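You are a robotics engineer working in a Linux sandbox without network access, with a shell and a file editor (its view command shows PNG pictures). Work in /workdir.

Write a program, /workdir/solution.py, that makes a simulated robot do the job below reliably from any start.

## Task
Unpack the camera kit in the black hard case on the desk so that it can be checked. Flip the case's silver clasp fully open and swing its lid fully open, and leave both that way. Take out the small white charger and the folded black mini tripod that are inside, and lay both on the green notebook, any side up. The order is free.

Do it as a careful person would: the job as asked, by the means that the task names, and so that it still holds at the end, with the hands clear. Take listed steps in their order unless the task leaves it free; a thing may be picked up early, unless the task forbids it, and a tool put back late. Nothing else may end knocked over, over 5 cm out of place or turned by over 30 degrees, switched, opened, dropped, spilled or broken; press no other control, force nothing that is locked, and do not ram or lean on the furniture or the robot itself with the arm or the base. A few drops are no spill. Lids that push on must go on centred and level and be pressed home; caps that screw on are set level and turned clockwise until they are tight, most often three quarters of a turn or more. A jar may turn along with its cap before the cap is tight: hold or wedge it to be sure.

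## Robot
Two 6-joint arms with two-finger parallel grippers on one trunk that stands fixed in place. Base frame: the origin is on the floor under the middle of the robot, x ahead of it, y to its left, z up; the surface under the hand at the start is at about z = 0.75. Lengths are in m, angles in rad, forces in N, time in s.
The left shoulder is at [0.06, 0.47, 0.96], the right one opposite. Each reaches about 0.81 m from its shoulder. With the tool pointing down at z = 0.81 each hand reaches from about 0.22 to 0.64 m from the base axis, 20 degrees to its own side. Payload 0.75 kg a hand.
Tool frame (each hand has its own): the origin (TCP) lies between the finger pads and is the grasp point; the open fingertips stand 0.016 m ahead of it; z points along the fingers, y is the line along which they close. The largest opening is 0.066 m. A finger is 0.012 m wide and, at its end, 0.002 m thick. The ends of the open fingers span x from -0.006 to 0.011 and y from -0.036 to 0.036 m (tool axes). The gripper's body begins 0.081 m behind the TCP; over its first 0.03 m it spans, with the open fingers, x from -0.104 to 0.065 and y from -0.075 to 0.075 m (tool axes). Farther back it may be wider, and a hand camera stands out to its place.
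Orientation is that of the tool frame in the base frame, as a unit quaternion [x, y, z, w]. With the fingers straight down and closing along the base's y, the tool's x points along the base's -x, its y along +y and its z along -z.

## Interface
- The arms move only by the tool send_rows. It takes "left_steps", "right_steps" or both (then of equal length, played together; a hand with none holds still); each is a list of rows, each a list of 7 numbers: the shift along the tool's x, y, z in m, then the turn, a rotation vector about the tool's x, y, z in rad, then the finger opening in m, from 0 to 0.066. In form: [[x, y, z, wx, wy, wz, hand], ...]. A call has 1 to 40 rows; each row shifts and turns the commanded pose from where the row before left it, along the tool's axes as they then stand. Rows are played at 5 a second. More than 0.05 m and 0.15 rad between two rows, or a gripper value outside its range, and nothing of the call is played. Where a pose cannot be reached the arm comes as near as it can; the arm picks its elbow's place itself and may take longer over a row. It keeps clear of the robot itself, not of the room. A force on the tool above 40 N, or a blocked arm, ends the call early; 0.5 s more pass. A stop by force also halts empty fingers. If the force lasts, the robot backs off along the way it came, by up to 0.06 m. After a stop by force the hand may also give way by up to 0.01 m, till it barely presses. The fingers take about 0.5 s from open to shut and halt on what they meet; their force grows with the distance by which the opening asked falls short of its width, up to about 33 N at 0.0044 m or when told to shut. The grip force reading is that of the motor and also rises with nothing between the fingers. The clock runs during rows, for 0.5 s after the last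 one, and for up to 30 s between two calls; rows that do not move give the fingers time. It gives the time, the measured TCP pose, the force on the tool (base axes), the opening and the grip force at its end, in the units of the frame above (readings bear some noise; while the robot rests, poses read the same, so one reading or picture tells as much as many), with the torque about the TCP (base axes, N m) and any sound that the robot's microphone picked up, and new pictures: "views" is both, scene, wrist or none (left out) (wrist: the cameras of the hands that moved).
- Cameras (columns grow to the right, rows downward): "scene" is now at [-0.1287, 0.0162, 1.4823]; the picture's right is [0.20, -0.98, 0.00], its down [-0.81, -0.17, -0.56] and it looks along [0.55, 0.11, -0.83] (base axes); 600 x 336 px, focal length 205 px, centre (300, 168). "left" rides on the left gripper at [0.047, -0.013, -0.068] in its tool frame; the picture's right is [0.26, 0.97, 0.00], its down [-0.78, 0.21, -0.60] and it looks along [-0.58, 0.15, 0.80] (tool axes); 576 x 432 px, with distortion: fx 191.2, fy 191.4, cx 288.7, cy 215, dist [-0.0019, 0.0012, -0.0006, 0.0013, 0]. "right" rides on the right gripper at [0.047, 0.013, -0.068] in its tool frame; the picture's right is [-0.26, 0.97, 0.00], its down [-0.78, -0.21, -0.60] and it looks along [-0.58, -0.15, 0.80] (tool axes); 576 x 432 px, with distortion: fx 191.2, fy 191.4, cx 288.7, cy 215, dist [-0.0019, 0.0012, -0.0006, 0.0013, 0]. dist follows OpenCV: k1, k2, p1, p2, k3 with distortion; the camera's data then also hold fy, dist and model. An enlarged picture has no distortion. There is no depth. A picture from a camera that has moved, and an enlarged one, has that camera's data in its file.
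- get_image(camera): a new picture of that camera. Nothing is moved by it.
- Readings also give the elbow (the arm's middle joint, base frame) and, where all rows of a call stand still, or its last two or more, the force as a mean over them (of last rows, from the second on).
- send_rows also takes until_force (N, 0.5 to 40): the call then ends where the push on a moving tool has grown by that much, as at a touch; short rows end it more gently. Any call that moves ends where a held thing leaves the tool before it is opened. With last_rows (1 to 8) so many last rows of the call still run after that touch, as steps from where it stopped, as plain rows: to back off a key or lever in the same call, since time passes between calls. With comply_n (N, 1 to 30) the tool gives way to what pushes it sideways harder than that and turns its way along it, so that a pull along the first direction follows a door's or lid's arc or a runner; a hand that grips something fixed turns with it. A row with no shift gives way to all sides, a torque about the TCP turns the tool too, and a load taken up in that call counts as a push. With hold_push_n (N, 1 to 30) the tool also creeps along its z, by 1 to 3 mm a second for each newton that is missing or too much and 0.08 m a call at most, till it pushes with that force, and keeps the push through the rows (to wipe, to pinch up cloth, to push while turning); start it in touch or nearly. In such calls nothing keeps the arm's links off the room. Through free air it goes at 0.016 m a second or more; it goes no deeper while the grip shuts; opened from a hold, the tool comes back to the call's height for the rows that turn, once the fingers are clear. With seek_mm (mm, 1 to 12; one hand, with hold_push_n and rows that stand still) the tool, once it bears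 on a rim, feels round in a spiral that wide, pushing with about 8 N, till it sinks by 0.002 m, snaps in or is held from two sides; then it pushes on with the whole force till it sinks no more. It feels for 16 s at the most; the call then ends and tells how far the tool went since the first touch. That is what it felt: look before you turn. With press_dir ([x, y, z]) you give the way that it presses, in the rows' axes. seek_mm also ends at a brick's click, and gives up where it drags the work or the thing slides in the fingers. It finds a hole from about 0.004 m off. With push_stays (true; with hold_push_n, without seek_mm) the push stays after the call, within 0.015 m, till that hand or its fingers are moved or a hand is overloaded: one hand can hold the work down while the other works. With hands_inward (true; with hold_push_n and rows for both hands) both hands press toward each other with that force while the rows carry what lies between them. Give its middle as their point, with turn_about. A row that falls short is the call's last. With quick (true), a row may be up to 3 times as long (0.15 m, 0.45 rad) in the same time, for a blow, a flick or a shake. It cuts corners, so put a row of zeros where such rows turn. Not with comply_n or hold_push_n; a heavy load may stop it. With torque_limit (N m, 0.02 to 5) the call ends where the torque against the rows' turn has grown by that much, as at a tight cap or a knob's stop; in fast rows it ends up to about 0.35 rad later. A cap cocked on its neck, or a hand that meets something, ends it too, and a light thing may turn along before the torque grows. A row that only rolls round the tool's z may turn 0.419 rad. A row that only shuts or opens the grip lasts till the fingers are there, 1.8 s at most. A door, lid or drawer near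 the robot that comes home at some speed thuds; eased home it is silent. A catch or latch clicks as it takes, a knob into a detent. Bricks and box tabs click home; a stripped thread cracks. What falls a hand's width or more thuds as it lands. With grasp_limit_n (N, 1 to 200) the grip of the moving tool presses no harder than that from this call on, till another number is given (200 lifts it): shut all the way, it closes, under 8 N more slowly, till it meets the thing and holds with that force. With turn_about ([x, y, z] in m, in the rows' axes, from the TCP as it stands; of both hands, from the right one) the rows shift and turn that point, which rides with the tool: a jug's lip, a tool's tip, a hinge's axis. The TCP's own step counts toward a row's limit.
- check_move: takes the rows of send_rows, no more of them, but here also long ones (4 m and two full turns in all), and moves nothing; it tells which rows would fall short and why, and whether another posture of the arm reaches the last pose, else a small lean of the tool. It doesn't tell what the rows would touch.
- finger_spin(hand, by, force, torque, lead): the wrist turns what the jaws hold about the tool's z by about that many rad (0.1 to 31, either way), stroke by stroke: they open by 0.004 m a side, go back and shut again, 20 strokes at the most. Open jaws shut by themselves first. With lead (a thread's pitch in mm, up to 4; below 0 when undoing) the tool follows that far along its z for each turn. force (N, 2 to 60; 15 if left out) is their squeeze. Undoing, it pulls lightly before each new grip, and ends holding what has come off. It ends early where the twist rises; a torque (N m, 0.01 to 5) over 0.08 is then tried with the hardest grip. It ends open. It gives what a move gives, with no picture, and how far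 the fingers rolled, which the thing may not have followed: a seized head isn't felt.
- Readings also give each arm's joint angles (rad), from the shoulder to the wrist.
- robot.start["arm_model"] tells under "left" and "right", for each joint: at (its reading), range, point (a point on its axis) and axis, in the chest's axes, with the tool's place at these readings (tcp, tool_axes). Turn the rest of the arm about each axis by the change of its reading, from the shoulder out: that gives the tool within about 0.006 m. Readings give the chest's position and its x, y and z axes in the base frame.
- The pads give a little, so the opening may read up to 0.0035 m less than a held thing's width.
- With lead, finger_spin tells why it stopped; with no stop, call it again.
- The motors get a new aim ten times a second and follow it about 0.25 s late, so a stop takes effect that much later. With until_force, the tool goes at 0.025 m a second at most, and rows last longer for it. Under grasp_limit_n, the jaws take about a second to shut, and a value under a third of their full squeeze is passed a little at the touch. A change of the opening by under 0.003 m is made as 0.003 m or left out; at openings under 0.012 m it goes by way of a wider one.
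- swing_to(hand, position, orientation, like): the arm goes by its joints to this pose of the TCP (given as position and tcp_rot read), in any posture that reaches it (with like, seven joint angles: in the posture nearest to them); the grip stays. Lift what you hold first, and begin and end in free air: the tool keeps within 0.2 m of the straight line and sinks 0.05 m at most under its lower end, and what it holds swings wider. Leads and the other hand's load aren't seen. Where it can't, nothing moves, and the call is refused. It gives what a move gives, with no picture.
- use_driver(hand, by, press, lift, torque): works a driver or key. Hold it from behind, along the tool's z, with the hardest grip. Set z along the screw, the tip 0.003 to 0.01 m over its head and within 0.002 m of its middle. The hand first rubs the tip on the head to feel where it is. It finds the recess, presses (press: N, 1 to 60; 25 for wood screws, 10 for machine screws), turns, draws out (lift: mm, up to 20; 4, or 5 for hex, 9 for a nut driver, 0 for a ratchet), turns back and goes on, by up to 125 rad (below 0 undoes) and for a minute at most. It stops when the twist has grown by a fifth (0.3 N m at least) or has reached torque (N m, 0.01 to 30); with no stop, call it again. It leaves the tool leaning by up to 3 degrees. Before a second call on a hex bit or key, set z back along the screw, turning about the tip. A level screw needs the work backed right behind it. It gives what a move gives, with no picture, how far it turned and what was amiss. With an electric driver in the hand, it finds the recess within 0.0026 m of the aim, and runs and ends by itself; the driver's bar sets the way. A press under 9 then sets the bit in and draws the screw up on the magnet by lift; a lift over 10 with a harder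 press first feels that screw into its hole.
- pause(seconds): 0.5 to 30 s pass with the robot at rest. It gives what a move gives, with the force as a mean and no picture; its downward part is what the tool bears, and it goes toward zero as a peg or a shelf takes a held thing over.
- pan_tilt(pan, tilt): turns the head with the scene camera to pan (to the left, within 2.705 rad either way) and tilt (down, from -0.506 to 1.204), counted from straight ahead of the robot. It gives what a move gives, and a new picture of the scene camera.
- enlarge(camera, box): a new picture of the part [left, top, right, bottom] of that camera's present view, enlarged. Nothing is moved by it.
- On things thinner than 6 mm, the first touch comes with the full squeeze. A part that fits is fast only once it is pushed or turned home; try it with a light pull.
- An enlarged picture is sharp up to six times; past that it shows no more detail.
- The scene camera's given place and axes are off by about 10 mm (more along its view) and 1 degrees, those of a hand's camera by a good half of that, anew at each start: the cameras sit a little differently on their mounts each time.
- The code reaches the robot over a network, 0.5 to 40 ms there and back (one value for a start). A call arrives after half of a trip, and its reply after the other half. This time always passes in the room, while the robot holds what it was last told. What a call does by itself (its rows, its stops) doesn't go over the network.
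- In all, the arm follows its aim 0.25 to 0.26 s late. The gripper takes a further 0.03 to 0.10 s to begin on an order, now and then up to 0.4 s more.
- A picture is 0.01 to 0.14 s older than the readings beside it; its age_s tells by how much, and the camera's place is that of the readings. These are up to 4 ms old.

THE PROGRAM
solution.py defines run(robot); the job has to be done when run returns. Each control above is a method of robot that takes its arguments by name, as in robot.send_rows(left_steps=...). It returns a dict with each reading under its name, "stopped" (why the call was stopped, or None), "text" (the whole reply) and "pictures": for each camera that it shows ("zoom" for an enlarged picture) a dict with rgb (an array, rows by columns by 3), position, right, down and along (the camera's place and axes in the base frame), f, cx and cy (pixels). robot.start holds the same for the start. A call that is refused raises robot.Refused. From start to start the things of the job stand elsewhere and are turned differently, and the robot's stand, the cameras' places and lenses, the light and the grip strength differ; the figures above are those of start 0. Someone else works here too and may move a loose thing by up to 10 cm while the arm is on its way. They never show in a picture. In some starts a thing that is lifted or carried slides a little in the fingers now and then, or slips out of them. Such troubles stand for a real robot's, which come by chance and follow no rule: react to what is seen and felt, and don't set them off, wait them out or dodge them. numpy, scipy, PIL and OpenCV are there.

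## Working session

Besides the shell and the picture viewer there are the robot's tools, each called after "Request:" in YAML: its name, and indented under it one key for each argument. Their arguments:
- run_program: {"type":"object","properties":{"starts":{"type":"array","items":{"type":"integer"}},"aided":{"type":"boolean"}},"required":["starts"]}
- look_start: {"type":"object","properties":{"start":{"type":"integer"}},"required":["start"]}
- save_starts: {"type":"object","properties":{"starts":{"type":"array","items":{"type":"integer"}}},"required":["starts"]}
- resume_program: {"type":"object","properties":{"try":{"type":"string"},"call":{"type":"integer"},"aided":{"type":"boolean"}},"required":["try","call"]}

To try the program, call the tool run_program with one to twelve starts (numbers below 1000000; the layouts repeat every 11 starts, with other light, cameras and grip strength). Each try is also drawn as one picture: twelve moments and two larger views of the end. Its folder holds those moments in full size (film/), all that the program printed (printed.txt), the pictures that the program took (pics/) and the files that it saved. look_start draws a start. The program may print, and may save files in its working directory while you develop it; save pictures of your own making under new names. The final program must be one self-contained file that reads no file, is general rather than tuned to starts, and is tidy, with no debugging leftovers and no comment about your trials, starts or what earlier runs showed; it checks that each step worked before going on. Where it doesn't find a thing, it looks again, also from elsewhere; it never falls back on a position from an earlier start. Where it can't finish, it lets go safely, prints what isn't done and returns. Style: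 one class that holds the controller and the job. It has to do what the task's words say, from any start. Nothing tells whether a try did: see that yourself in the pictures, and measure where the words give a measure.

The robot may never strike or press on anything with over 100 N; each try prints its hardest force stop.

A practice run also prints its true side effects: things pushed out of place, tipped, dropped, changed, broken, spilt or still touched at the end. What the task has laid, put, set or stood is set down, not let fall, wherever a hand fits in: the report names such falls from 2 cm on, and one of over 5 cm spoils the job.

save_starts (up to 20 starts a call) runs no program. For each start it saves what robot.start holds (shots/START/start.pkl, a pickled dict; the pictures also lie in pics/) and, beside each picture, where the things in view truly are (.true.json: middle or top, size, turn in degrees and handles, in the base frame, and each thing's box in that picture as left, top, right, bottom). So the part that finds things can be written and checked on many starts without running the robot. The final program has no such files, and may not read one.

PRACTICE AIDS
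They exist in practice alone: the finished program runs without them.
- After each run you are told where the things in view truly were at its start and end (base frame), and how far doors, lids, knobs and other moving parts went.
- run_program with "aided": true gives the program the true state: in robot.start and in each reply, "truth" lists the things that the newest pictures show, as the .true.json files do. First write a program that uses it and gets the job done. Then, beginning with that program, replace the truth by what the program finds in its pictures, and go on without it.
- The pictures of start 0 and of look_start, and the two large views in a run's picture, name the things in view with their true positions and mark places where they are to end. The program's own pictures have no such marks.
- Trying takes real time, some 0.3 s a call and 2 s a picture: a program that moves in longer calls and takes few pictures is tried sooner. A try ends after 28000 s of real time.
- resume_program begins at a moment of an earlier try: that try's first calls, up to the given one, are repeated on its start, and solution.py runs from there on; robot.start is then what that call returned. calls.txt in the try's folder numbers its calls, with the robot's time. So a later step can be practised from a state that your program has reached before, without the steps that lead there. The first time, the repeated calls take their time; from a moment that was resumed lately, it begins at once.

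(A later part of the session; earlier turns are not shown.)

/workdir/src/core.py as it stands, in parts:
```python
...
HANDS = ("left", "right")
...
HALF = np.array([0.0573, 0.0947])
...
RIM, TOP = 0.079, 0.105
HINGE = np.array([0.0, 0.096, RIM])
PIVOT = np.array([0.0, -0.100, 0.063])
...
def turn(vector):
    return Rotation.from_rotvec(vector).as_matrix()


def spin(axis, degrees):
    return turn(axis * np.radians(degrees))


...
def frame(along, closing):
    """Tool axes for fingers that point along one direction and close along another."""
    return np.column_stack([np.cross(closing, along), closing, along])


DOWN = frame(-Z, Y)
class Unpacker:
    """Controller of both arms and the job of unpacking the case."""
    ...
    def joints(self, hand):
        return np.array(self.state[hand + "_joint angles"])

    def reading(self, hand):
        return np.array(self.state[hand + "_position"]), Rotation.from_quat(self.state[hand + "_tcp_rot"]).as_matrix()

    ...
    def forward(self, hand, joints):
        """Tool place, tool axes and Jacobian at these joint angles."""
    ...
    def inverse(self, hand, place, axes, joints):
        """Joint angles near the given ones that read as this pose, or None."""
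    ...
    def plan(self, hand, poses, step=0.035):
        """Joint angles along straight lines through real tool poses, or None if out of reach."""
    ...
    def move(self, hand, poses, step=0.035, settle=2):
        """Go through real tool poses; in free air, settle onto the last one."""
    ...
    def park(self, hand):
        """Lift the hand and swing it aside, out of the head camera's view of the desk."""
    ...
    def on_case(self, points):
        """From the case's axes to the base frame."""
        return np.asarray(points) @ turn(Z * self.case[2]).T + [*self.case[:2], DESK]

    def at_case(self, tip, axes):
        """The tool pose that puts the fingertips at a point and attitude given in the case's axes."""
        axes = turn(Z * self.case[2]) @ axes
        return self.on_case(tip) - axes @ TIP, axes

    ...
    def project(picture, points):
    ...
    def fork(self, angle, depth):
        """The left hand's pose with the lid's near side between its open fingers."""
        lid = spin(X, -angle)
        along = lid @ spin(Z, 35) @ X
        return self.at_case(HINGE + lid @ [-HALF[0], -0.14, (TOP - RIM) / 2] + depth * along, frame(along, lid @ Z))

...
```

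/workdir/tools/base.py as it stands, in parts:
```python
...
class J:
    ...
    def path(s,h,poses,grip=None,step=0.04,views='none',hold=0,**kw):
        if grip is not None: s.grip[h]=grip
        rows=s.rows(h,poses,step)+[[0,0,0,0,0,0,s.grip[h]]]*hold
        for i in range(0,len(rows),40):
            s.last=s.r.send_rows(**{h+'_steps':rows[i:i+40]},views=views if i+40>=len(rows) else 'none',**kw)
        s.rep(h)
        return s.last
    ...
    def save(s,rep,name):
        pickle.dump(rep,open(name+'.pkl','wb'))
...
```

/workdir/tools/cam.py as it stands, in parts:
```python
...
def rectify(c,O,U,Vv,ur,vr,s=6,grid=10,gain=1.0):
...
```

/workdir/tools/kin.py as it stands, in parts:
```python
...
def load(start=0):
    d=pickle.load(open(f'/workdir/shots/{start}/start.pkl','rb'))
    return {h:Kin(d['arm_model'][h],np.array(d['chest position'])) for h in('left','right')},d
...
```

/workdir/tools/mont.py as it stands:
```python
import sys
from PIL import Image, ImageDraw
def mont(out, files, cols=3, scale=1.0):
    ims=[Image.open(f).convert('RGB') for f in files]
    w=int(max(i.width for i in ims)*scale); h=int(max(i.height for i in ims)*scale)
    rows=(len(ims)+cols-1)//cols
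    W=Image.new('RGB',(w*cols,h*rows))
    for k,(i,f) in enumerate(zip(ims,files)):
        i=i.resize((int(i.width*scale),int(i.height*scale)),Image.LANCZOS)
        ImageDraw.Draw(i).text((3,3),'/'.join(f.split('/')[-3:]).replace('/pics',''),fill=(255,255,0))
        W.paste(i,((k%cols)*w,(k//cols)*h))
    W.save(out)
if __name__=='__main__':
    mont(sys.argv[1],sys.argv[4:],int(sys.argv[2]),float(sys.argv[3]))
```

```bash
cd /workdir; head -60 runs/011_start1/printed.txt | cut -c1-230; python tools/mont.py viz/m.png 4 0.8 runs/011_start1/v0{03,04,07,08,09,10,11,12,13}.jpg runs/011_start1/v00{1,2}.jpg
```

```text
  v001 calibrate x [ 4.2 -1.5  0.8] sd [0.2 0.1 0.6] share 0.99
  v002 calibrate x [-0.2  2.5 -3.4] sd [0.2 0.1 0.5] share 1.00
  v003 track_case x [-14.   -3.7  -9.1   8.9] sd [0.4 0.5 8.7 2.8] share 0.85
  v004 track_case x [-0.  -0.2 -0.3  7.6] sd [0.3 0.3 5.3 1.8] share 0.75
   open_clasp right err [ -0.1  -0.5 -10.8] F [-10.7, -14.8, -3.2] q5 1.02  
  v005 track_case x [-0.1  0.2  4.8  7.8] sd [0.4 0.5 9.1 2.9] share 0.84
  v006 track_case x [ 0.1 -0.1 -6.   8.4] sd [0.3 0.3 5.2 1.7] share 0.75
   sight right err [ -1.9  -0.2 -11.5] F [2.2, 3.1, -5.2] q5 0.85  
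  v007 register x [-16.5  -6.8  -7.4  33.9 -19.3  10.4] sd [ 0.7  1.5  2.  10.9  9.1  3.2] share 0.75
    right shift [-16.5  -6.8  -7.4] twist [ 1.9 -1.1  0.6]
   clasp [0, 0, 0, 0, 0, 82, 23, 18, 18, 14, 16, 13, 14, 13, 12, 10, 9, 8, 10, 10, 10]
## clasp seen 25 t 14.0 [('hard case clasp', 0.0, [0.36, 0.047, 0.826], None), ('hard case lid', -0.0, [0.36, 0.149, 0.849], None), ('hard case', None, [0.36, 0.146, 0.789], 0.0)]
   flip_clasp right err [-0.6 -1.6 -5.2] F [12.3, 15.4, 0.1] q5 0.86  
   flip_clasp right err [ 0.8 -1.1  2. ] F [9.4, 11.8, 3.0] q5 0.78  
   flip_clasp right err [-2.1 -1.2 -9.9] F [-0.2, 0.5, -8.9] q5 0.85  
   sight right err [ 0.4 -0.9 -8.3] F [2.7, 4.0, -6.3] q5 0.97  
  v008 register x [ 0.4  2.   1.7 -9.9  7.8 10.3] sd [1.1 1.8 1.6 9.7 9.9 8.2] share 0.79
    right shift [-16.1  -4.7  -5.7] twist [ 1.4 -0.6  1.2]
   clasp [0, 0, 42, 9, 4, 9, 12, 29, 34, 34, 43, 49, 53, 57, 60, 62, 59, 54, 46, 37, 29]
## clasp seen 75 t 26.5 [('hard case clasp', 49.6, [0.361, 0.041, 0.819], None), ('hard case lid', -0.0, [0.361, 0.151, 0.849], None), ('hard case', None, [0.361, 0.149, 0.789], 0.0)]
   fold_clasp right err [ 0.3 -1.3 -1.4] F [-13.8, -16.7, 0.8] q5 0.82  
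   fold_clasp right err [2.2 0.4 0. ] F [1.9, 3.2, 5.9] q5 0.70  
   fold_clasp right err [  2.2  -1.1 -10.9] F [-1.7, -1.5, -9.1] q5 0.81  
   sight right err [ 1.6 -0.3 -1.8] F [-2.1, -0.3, -8.9] q5 0.95  
  v009 register x [ 0.8 -1.8  0.8 -1.3  6.4  4.9] sd [1.  1.6 1.2 7.5 9.7 7.4] share 0.77
    right shift [-15.4  -6.5  -4.9] twist [ 1.3 -0.3  1.5]
   clasp [0, 0, 0, 30, 8, 14, 9, 12, 16, 14, 16, 20, 22, 28, 38, 42, 49, 51, 55, 56, 57]
## clasp seen 100 t 37.7 [('hard case clasp', 93.2, [0.361, 0.04, 0.809], None), ('hard case lid', -0.0, [0.361, 0.151, 0.849], None), ('hard case', None, [0.361, 0.149, 0.789], 0.0)]
   sight left err [ 0.2 -0.5 -4.3] F [5.6, -5.5, -3.4] q5 1.25  
  v010 register x [-12.4  11.1  -2.   21.3  54.4 -19.4] sd [ 0.6  1.9  0.3 14.   4.5  2.9] share 0.95
    left shift [-12.4  11.1  -2. ] twist [ 1.2  3.1 -1.1]
   open_lid left err [-2.  -0.8 -3. ] F [1.6, -3.2, 4.3] q5 1.88  
   sight right err [-0.2 -0.1 -0.9] F [10.6, 9.7, -7.8] q5 0.61  
  v011 register x [ -0.1   5.5   0.5  -5.2   0.5 -15.4] sd [ 0.9  1.7  2.2 12.   9.1  4.3] share 0.74
    right shift [-15.5  -1.   -4.4] twist [ 1.  -0.3  0.6]
   sight right err [ 0.6 -0.   0.1] F [-10.5, -11.3, 4.8] q5 0.63  
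  v012 register x [ -0.7   2.4   2.8 -12.2  -2.3  -4.4] sd [0.5 0.5 1.2 6.1 5.6 5.5] share 0.72
    right shift [-16.2   1.4  -1.6] twist [ 0.3 -0.4  0.3]
   lift_lid right err [1.  0.2 0.3] F [11.1, 11.2, -10.1] q5 0.62  
   lift_lid right err [ 1.7 -0.5 -0.4] F [-10.8, -12.7, 6.5] q5 0.60  
   lift_lid right err [ 1.4  0.4 -3.3] F [-0.9, -1.2, -9.1] q5 0.57  
## lifted t 63.5 [('hard case clasp', 93.3, [0.362, 0.052, 0.809], None), ('hard case lid', 29.1, [0.362, 0.186, 0.893], None), ('folded mini tripod', None, [0.396, 0.11, 0.766], -90.0), ('hard case', None, [0.362, 0.161, 0.789], 
   open_lid left err [-1.   2.4 -3.7] F [-1.0, -15.0, -5.2] q5 1.78  
  v013 register x [-1.4 -1.   0.1 -6.2  5.5 -0.6] sd [ 1.1  1.7  2.1 10.1 11.1  4.9] share 0.32
    right shift [-16.2   1.4  -1.6] twist [ 0.3 -0.4  0.3]
   open_lid left err [-1.1  4.5 -4.7] F [1.8, -13.9, -7.0] q5 1.61  
   open_lid left err [-0.7  1.2 -3.5] F [1.8, -14.3, -5.8] q5 1.43  
   open_lid right err [2.6 3.4 4.8] F [12.2, 14.9, -4.5] q5 0.66  
   park right err [-2.4  0.1  5.8] F [12.2, 9.0, 1.0] q5 1.02  
Traceback (most recent call last):
  File "solution.py", line 619, in run
    Dev(robot).work()
    ~~~~~~~~~~~~~~~^^
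  File "solution.py", line 602, in work
    super().work()
    ~~~~~~~~~~~~^^
```

View /workdir/viz/m.png

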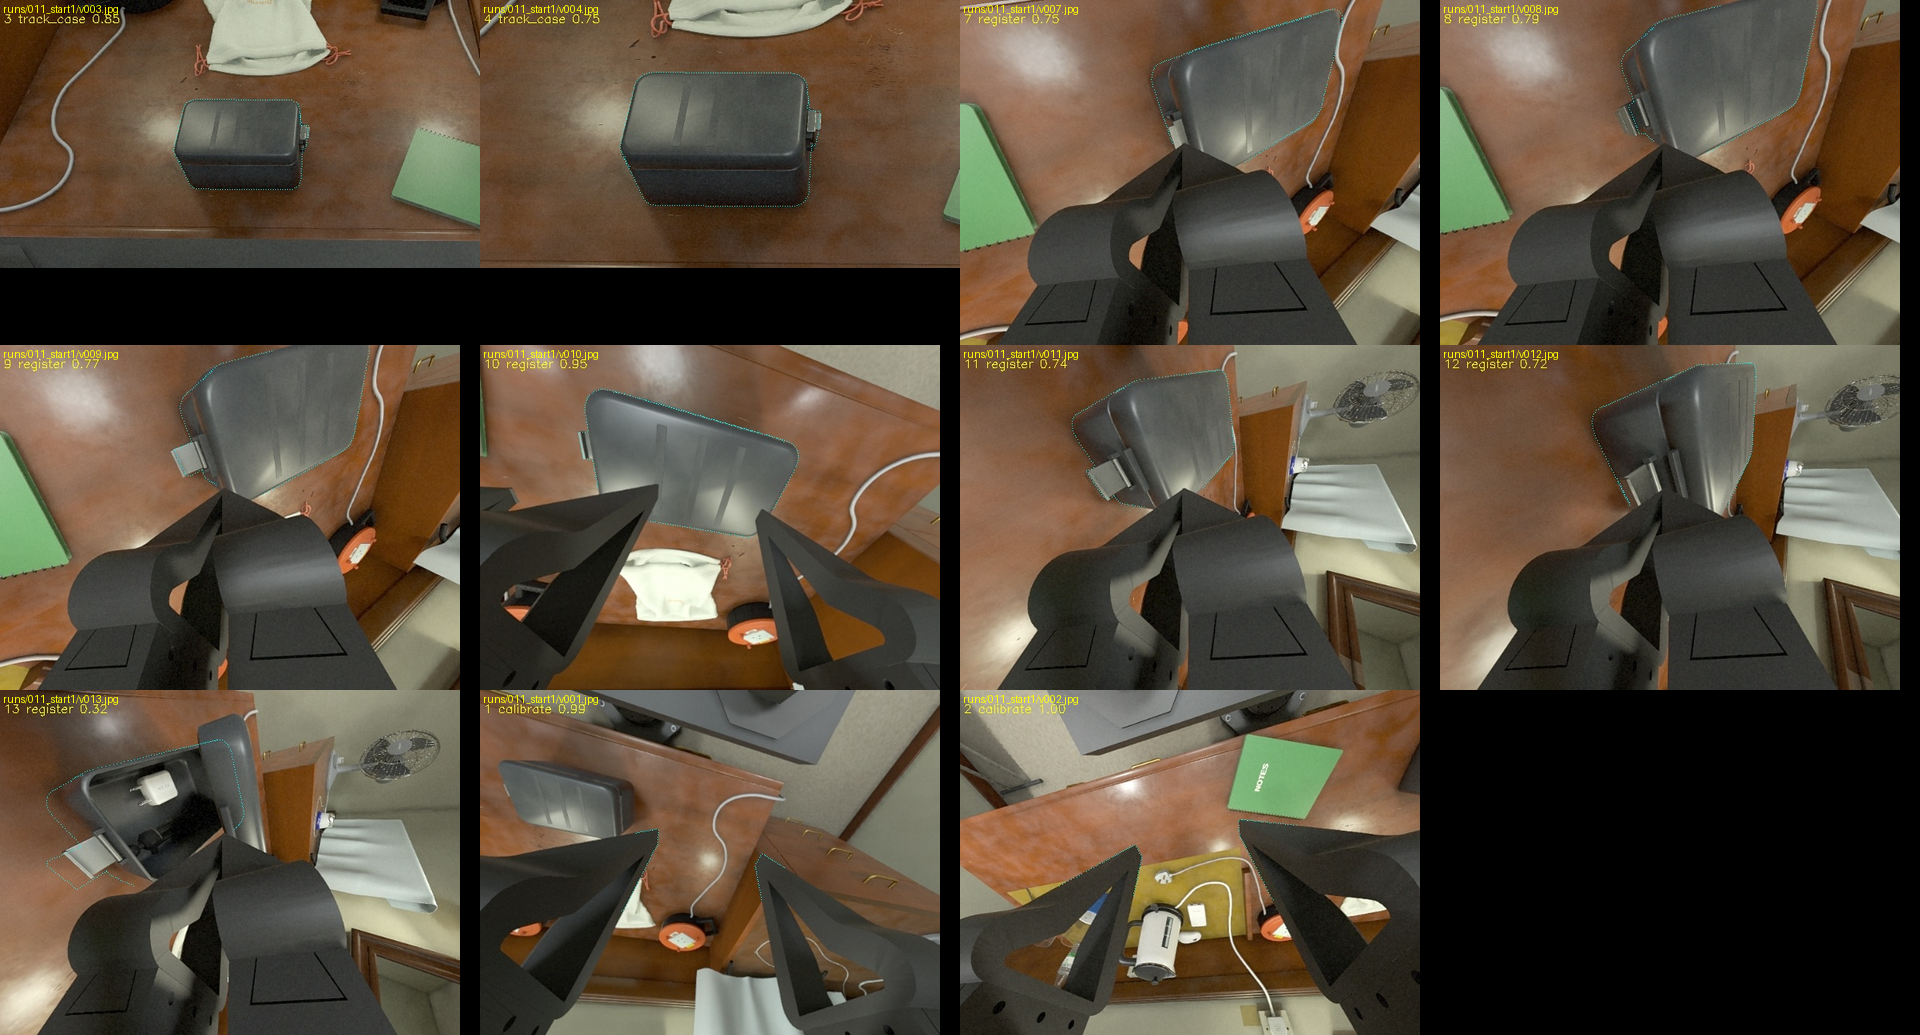

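```bash
cd /workdir; cat > /tmp/t.py <<'E'

np.set_printoptions(suppress=True, linewidth=200, precision=1)
class D(Unpacker):
    def drive(self,hand,path,rest=2,**o):
        ok=super().drive(hand,path,rest,**o)
        qc=self.inverse(hand,*self.aim[hand],self.joints(hand))
        print(hand,'way',self.way[hand],'q-qc',(self.joints(hand)-qc)*1000,'q-goal',(self.joints(hand)-self.goal[hand])*1000,'err',(self.reading(hand)[0]-self.forward(hand,self.goal[hand])[0])*1000)
        return ok
def run(robot):
    u=D(robot)
    for h in HANDS:
        s=1 if h=='left' else -1
        u.park(h); print('park',u.reading(h)[0]*1000); u.drive(h,[]); 
        A=spin(X,-30*s)@DOWN
        for p in ([0.36,0.02*s,0.98],[0.36,0.0,0.9],[0.36,0.0,0.95],[0.36,0.03*s,0.95],[0.36,0,0.95],[0.36,0,0.94]):
            u.move(h,[(np.array(p),A)],settle=0)
        u.park(h); print('park',u.reading(h)[0]*1000); u.drive(h,[]);
        u.park(h); print('park',u.reading(h)[0]*1000); u.drive(h,[]);
        for p in ([0.36,0.02*s,0.98],[0.36,0.0,0.9],[0.36,0.0,0.95]):
            u.move(h,[(np.array(p),A)],settle=0)
        u.park(h)
E
cat src/core.py /tmp/t.py > solution.py
cat > /tmp/r.py <<'E'
import sys,pickle; sys.path.insert(0,'/workdir/src')
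from core import *
np.set_printoptions(suppress=True, linewidth=200, precision=2)
class Rb: start=pickle.load(open('/workdir/shots/1/start.pkl','rb'))
u=Unpacker(Rb)
for case in([0.36,0.15,0],[0.36,0.1,0],[0.41,0.15,0],[0.31,0.2,0]):
    u.case=np.array(case); u.goal['left']=u.arm['left']['at']
    print(case)
    for a in list(range(30,125,15))+[124]:
        p=u.plan('left',[u.fork(a,0.035)])
        if p is None: print(a,None); break
        u.goal['left']=p[-1]; print(a,p[-1])
E
python /tmp/r.py
```

```text
[0.36, 0.15, 0]
30 [ 1.35  0.62  0.    1.71 -1.14  1.6   1.25]
45 [ 1.33  0.42  0.    1.88 -1.12  1.45  1.43]
60 [ 1.29  0.21  0.    2.06 -1.13  1.29  1.61]
75 [ 1.23 -0.    0.    2.26 -1.17  1.1   1.8 ]
90 [ 1.14 -0.19  0.    2.46 -1.28  0.89  2.02]
105 [ 0.99 -0.35  0.    2.65 -1.51  0.65  2.34]
120 None
[0.36, 0.1, 0]
30 [ 1.37  0.75  0.    1.45 -1.13  1.67  1.14]
45 [ 1.36  0.54  0.    1.65 -1.09  1.51  1.35]
60 [ 1.33  0.33  0.    1.86 -1.09  1.34  1.55]
75 [ 1.28  0.13  0.    2.08 -1.13  1.15  1.77]
90 [ 1.22 -0.05  0.    2.3  -1.23  0.95  2.02]
105 [ 1.12 -0.2   0.    2.51 -1.46  0.74  2.38]
120 [ 0.97 -0.27  0.    2.71 -1.97  0.59  3.  ]
124 None
[0.41, 0.15, 0]
30 [ 1.24  0.65  0.    1.64 -1.21  1.54  1.19]
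45 [ 1.21  0.45  0.    1.81 -1.18  1.38  1.36]
60 [ 1.16  0.25  0.    2.   -1.19  1.2   1.54]
75 [ 1.08  0.06  0.    2.18 -1.23  1.    1.73]
90 [ 0.96 -0.12  0.    2.37 -1.35  0.76  1.97]
105 [ 0.79 -0.24  0.    2.55 -1.68  0.5   2.38]
120 None
[0.31, 0.2, 0]
30 [ 1.45  0.49  0.    1.97 -1.06  1.6   1.4 ]
45 [ 1.44  0.27  0.    2.12 -1.06  1.47  1.55]
60 [ 1.41  0.05  0.    2.29 -1.07  1.33  1.71]
75 [ 1.37 -0.19  0.    2.47 -1.12  1.18  1.87]
90 [ 1.29 -0.43  0.    2.65 -1.19  1.01  2.03]
105 [ 1.13 -0.67  0.    2.84 -1.3   0.78  2.18]
120 [ 0.71 -0.87  0.    3.02 -1.65  0.32  2.46]
124 None
```

Request:
run_program:
  starts: [1]
  aided: true

```text
start 1: the program ran to its end; ended at 59 s after 36 calls; force stops 0; side effects: none; picture: runs/012_start1/film.png
truly, at the start (base frame, m): hard case clasp middle [0.36, 0.047, 0.826], turned to 0.0 degrees (shut 0.0, open 100.0); hard case lid middle [0.36, 0.149, 0.849], turned to -0.0 degrees (shut 0.0, open 115.0); notebook middle [0.326, -0.221, 0.756], turned 159.0 degrees; hard case middle [0.36, 0.146, 0.789], turned 0.0 degrees
truly, at the end (base frame, m): hard case clasp middle [0.36, 0.047, 0.826], turned to 0.0 degrees (shut 0.0, open 100.0); hard case lid middle [0.36, 0.149, 0.849], turned to -0.0 degrees (shut 0.0, open 115.0); notebook middle [0.326, -0.221, 0.756], turned 159.0 degrees; hard case middle [0.36, 0.146, 0.789], turned 0.0 degrees
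truly, parts that move: hard case clasp turns from 0 (shut) to 100 (open) degrees: 0 at the start, 0 to 0 on the way, 0 at the end; hard case lid turns from 0 (shut) to 115 (open) degrees: -0 at the start, -0 to -0 on the way, -0 at the end; cable drawer slides from 0 (shut) to 312 (open) mm: 0 at the start, 0 to 0 on the way, 0 at the end; pencil drawer slides from 0 (shut) to 312 (open) mm: 0 at the start, 0 to 0 on the way, 0 at the end
3  9.5  0.  10.5 -5.6 -0.3  5.6] err [-2.6  3.1 -9.4]
left way [1.  0.  0.5 0.  0.  1.  1. ] q-qc [-1.6 40.8  0.  12.6  3.7 -3.2 -4. ] q-goal [ 0.3 12.8  0.   6.6  3.7 -1.2 -4. ] err [-1.9  0.9 -9.8]
left way [0.  0.  0.5 1.  1.  1.  0. ] q-qc [ 1.7 28.   0.   1.4 -5.6 -0.8 -1.3] q-goal [-0.3 -0.   0.   7.4 -5.6  1.1 -1.3] err [-0.7  2.1 -3.4]
park [ 272.  -418.4 1096.1]
right way [0.5 0.5 0.5 0.5 0.5 0.5 0.5] q-qc [ 2.1 21.1  0.  -1.8  1.9  5.3  3.8] q-goal [-1.  0.  0.  2.  0.  0.  0.] err [-0.2 -0.4 -0.6]
right way [1.  1.  0.5 0.  1.  0.  1. ] q-qc [-7.2  1.2  0.  17.1 -0.6  9.  -5.1] q-goal [-5.2  9.2  0.  11.1 -0.6  5.  -5.1] err [-0.2 -4.  -9.4]
right way [1.  1.  0.5 1.  1.  0.  0. ] q-qc [ 0.4 10.3  0.  -9.2 -6.5  9.5  6.4] q-goal [ 2.4 18.3  0.  -3.1 -6.5  5.4  6.4] err [-1.2 -0.6 -9.3]
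right way [1.  0.  0.5 0.  0.  1.  1. ] q-qc [ 0.4 54.6  0.  -1.  -6.2  2.6  4.9] q-goal [ 2.4 26.6  0.  -7.  -6.2  4.6  4.9] err [ -0.4   0.9 -12.6]
right way [0.  0.  0.5 1.  1.  0.  0. ] q-qc [ 4.1 48.5  0.  -9.9 -1.5  7.1  7.3] q-goal [ 2.1 20.5  0.  -3.9 -1.5  3.1  7.3] err [ -0.9   1.  -10. ]
right way [1.  1.  0.5 0.  0.  1.  1. ] q-qc [-1.6  0.8  0.  16.7  1.7 -4.4 -1.1] q-goal [ 0.5  8.6  0.  11.   1.8 -2.4 -1.1] err [-1.6 -1.6 -8.7]
right way [1.  1.  0.5 1.  1.  0.  0. ] q-qc [ 0.4 -0.2  0.   5.4 -3.  -2.5  5.2] q-goal [ 2.4  7.8  0.  11.4 -3.  -6.5  5.2] err [-1.7 -1.6 -8.3]
right way [0.  0.  0.5 1.  1.  1.  0. ] q-qc [-0.3 32.9  0.   0.9 -4.1 -6.2  0.5] q-goal [-2.3  4.9  0.   6.9 -4.1 -4.2  0.5] err [ 0.9 -1.1 -4.5]
park [ 274.2 -417.  1096. ]
right way [0.  0.  0.5 1.  1.  1.  0. ] q-qc [ 0.2 20.1  0.   0.   2.8 -6.6 -3.2] q-goal [-2.  0.  0.  2. -4.  2. -2.] err [-0.5 -1.3 -0.5]
park [ 273.5 -418.5 1095.5]
right way [0.  0.  0.5 1.  1.  1.  0. ] q-qc [-1.8 18.1  0.   2.1  2.8 -6.7 -3.1] q-goal [0. 0. 0. 2. 0. 0. 0.] err [-0.3  0.4 -0.6]
right way [1.  1.  0.5 0.  1.  0.  1. ] q-qc [-2.2 10.2  0.   5.1 -5.6  6.   3.9] q-goal [-0.2 18.2  0.  -0.9 -5.6  2.   3.9] err [  0.3  -0.2 -10.4]
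right way [1.  1.  0.5 1.  1.  0.  0. ] q-qc [ 2.4 -0.7  0.   6.9 -5.5  0.4  8.4] q-goal [ 4.4  7.3  0.  12.9 -5.5 -3.6  8.4] err [-3.8 -2.2 -9. ]
right way [1.  0.  0.5 0.  0.  1.  1. ] q-qc [ -1.6  40.6   0.   24.    1.8  -8.4 -11.1] q-goal [  0.4  12.6   0.   18.    1.8  -6.4 -11.1] err [ -2.7  -2.3 -12.3]
right way [0.  0.  0.5 1.  1.  1.  0. ] q-qc [  0.   23.8   0.   14.5  -1.  -12.   -3.5] q-goal [ -2.   -4.2   0.   20.5  -1.  -10.   -3.5] err [-0.9 -2.1 -5.3]
```

```bash
cd /workdir; cat > /tmp/g.py <<'E'
import sys,pickle; sys.path.insert(0,'/workdir/src'); sys.path.insert(0,'/workdir/tools')
from core import *
from cam import rectify
from PIL import Image
np.set_printoptions(suppress=True, linewidth=200, precision=2)
class Rb: start=pickle.load(open('/workdir/shots/1/start.pkl','rb'))
u=Unpacker(Rb)
K=[k for k in pickle.load(open('/workdir/runs/011_start1/data.pkl','rb')) if k[0]=='right' and k[1] is not None]
W=Image.new('RGB',(3*600,2*600))
for i,k in enumerate(K):
    u.case=k[2]
    W.paste(Image.fromarray(rectify(k[1],u.on_case(PIVOT+[-0.013,0,0]),[0,1,0],[0,0,-1],(-42,18),(-40,20),s=10,gain=0.6)),(i%3*600,i//3*600))
W.save('/workdir/viz/m.png')
def fork(angle,phi,back=0,uu=0.135):
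    lid=spin(X,-angle); along=lid@spin(Z,phi)@X
    return u.at_case(HINGE+lid@[0.028-HALF[0],-uu,(TOP-RIM)/2]-back*along,frame(along,lid@Z))
lo,hi=u.arm['left']['range'].T
for end in (45,60,75):
  for case in([0.36,0.15,0],[0.36,0.1,0],[0.41,0.15,0],[0.3,0.22,0],[0.30,0.04,0],[0.48,0.1,0],[0.45,0.24,0],[0.36,0.15,0.25],[0.36,0.15,-0.25]):
    u.case=np.array(case); u.goal['left']=u.arm['left']['at']
    p=u.plan('left',[fork(30,25,0.085)])
    if p is None: print(end,case,'start fails'); continue
    u.goal['left']=p[-1]
    p=u.plan('left',[fork(a,np.interp(a,[45,110],[25,end])) for a in range(30,126,5)]+[fork(116,end,0.085)])
    if p is None: print(end,case,None); continue
    p=np.array(p); print(end,case,'min',p.min(0),'max',p.max(0),'step %.2f'%np.abs(np.diff(p,axis=0)).max())
E
python /tmp/g.py
```

```text
45 [0.36, 0.15, 0] None
45 [0.36, 0.1, 0] None
45 [0.41, 0.15, 0] None
45 [0.3, 0.22, 0] min [-1.58 -1.38  0.    2.03 -1.18  0.43 -1.08] max [1.67 0.45 0.   2.95 1.11 2.03 1.84] step 0.93
45 [0.3, 0.04, 0] min [ 1.21 -0.57  0.    1.08 -1.57  0.54  1.03] max [ 1.63  0.92  0.    2.68 -0.97  1.87  2.79] step 0.31
45 [0.48, 0.1, 0] None
45 [0.45, 0.24, 0] min [-0.2  -0.63  0.    2.04 -1.53  0.16 -1.27] max [1.25 0.48 0.   2.56 1.58 1.44 1.65] step 0.78
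45 [0.36, 0.15, 0.25] min [ 1.04 -0.75  0.    1.37 -1.38  0.62  1.19] max [ 1.55  0.78  0.    2.83 -0.92  1.86  2.64] step 0.26
45 [0.36, 0.15, -0.25] min [ 0.06 -0.73  0.    2.05 -1.48  0.17 -1.26] max [1.56 0.47 0.   2.62 1.58 1.47 1.67] step 0.89
60 [0.36, 0.15, 0] min [ 0.17 -0.78  0.    1.73 -1.28  0.45 -0.45] max [1.51 0.6  0.   2.63 1.   1.65 1.61] step 0.40
60 [0.36, 0.1, 0] min [ 0.44 -0.69  0.    1.47 -1.27  0.31 -0.15] max [1.52 0.73 0.   2.59 0.88 1.7  1.6 ] step 0.55
60 [0.41, 0.15, 0] min [ 0.13 -0.59  0.    1.7  -1.36  0.45 -0.55] max [1.4  0.63 0.   2.48 1.07 1.58 1.54] step 0.36
60 [0.3, 0.22, 0] min [-0.47 -1.04  0.    2.03 -1.18  0.7  -0.71] max [1.67 0.45 0.   2.77 0.91 1.68 1.72] step 0.45
60 [0.3, 0.04, 0] min [ 0.92 -0.65  0.    1.08 -1.2   0.21  1.03] max [ 1.63  0.92  0.    2.61 -0.43  1.87  1.72] step 0.22
60 [0.48, 0.1, 0] min [ 0.27 -0.29  0.    1.35 -1.4   0.4  -0.4 ] max [1.28 0.81 0.   2.22 1.01 1.53 1.39] step 0.35
60 [0.45, 0.24, 0] min [-0.24 -0.43  0.    2.04 -1.53  0.48 -0.8 ] max [1.25 0.48 0.   2.33 1.04 1.44 1.58] step 0.33
60 [0.36, 0.15, 0.25] min [ 0.63 -0.87  0.    1.37 -1.14  0.3   1.19] max [ 1.45  0.78  0.    2.76 -0.23  1.86  1.78] step 0.24
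60 [0.36, 0.15, -0.25] min [ 0.01 -0.51  0.    2.05 -1.48  0.49 -0.8 ] max [1.56 0.47 0.   2.4  1.05 1.47 1.59] step 0.34
75 [0.36, 0.15, 0] min [ 0.07 -0.53  0.    1.73 -1.28  0.78 -0.36] max [1.51 0.6  0.   2.45 0.81 1.65 1.54] step 0.26
75 [0.36, 0.1, 0] min [ 0.29 -0.48  0.    1.47 -1.27  0.69 -0.17] max [1.52 0.73 0.   2.42 0.79 1.7  1.49] step 0.25
75 [0.41, 0.15, 0] min [ 0.06 -0.35  0.    1.7  -1.36  0.78 -0.37] max [1.4  0.63 0.   2.29 0.81 1.58 1.48] step 0.23
75 [0.3, 0.22, 0] min [-0.33 -0.74  0.    2.03 -1.18  0.89 -0.61] max [1.67 0.45 0.   2.6  0.75 1.68 1.68] step 0.32
75 [0.3, 0.04, 0] min [ 0.68 -0.55  0.    1.08 -1.2   0.49  0.29] max [1.63 0.92 0.   2.5  0.61 1.87 1.55] step 0.31
75 [0.48, 0.1, 0] min [ 0.19 -0.1   0.    1.35 -1.4   0.78 -0.22] max [1.28 0.81 0.   2.01 0.78 1.53 1.31] step 0.19
75 [0.45, 0.24, 0] min [-0.24 -0.2   0.    1.97 -1.53  0.72 -0.57] max [1.25 0.48 0.   2.17 0.77 1.44 1.58] step 0.23
75 [0.36, 0.15, 0.25] min [ 0.31 -0.75  0.    1.37 -1.14  0.6   0.2 ] max [1.45 0.78 0.   2.63 0.63 1.86 1.63] step 0.31
75 [0.36, 0.15, -0.25] min [ 0.02 -0.27  0.    2.04 -1.48  0.74 -0.58] max [1.56 0.47 0.   2.2  0.78 1.47 1.59] step 0.23
```

View /workdir/viz/m.png

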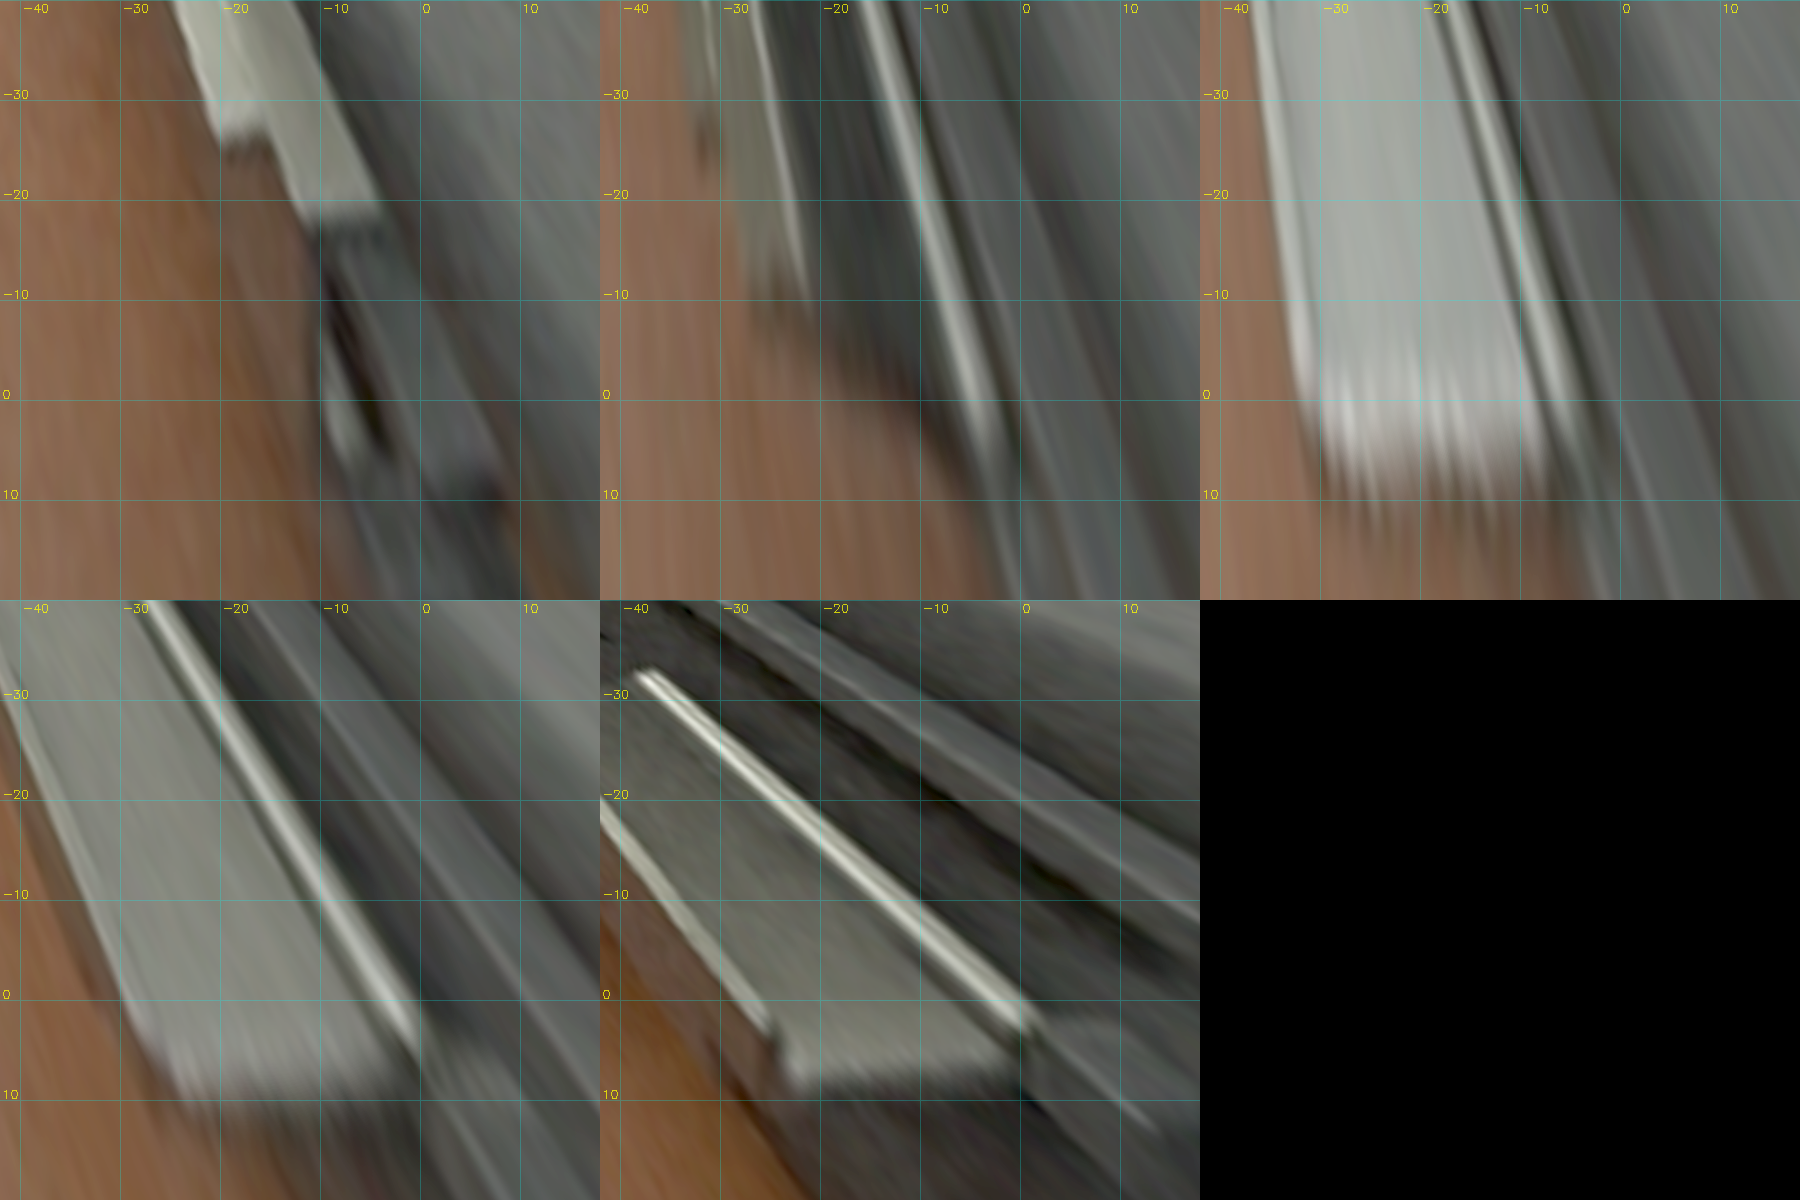

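```bash
cd /workdir; cat > /tmp/h.py <<'E'
import sys; sys.path.insert(0,'/workdir/tools'); sys.path.insert(0,'/tmp')
from c import *
items,v=pickle.load(open('/tmp/items.pkl','rb'))
def place(it,x,P): return (P+it['C']-it['p']-x[:3])@turn(x[3:])+it['p']
sel=[it for it in items if it['name'] in('R1','R5') and it['s'] in(0,3,5)]
W=Image.new('RGB',(320*6,320*4))
for k,it in enumerate(sel):
    pic=it['pic']; c=project(pic,place(it,it['x'],np.array([0,-0.07,0.07])))
    sc=1.6; M=np.array([[sc,0,160-sc*c[0]],[0,sc,160-sc*c[1]]])
    f=cv2.GaussianBlur(pic['rgb'].astype(np.float32),(0,0),0.8); y=f.mean(2); lv=np.percentile(y,70)
    for j,im in enumerate([255*(pic['rgb']/255)**0.6, np.abs(f[...,0]-f[...,1])/lv*220, np.abs(f[...,0]-f[...,2])/lv*200, f[...,0]/lv*110]):
        im=cv2.warpAffine(np.clip(im,0,255).astype(np.uint8),M,(320,320),flags=cv2.INTER_CUBIC)
        W.paste(Image.fromarray(im).convert('RGB'),(k*320,j*320))
W.save('/workdir/viz/m.png')
E
python /tmp/h.py
```

```text
(no output)
```

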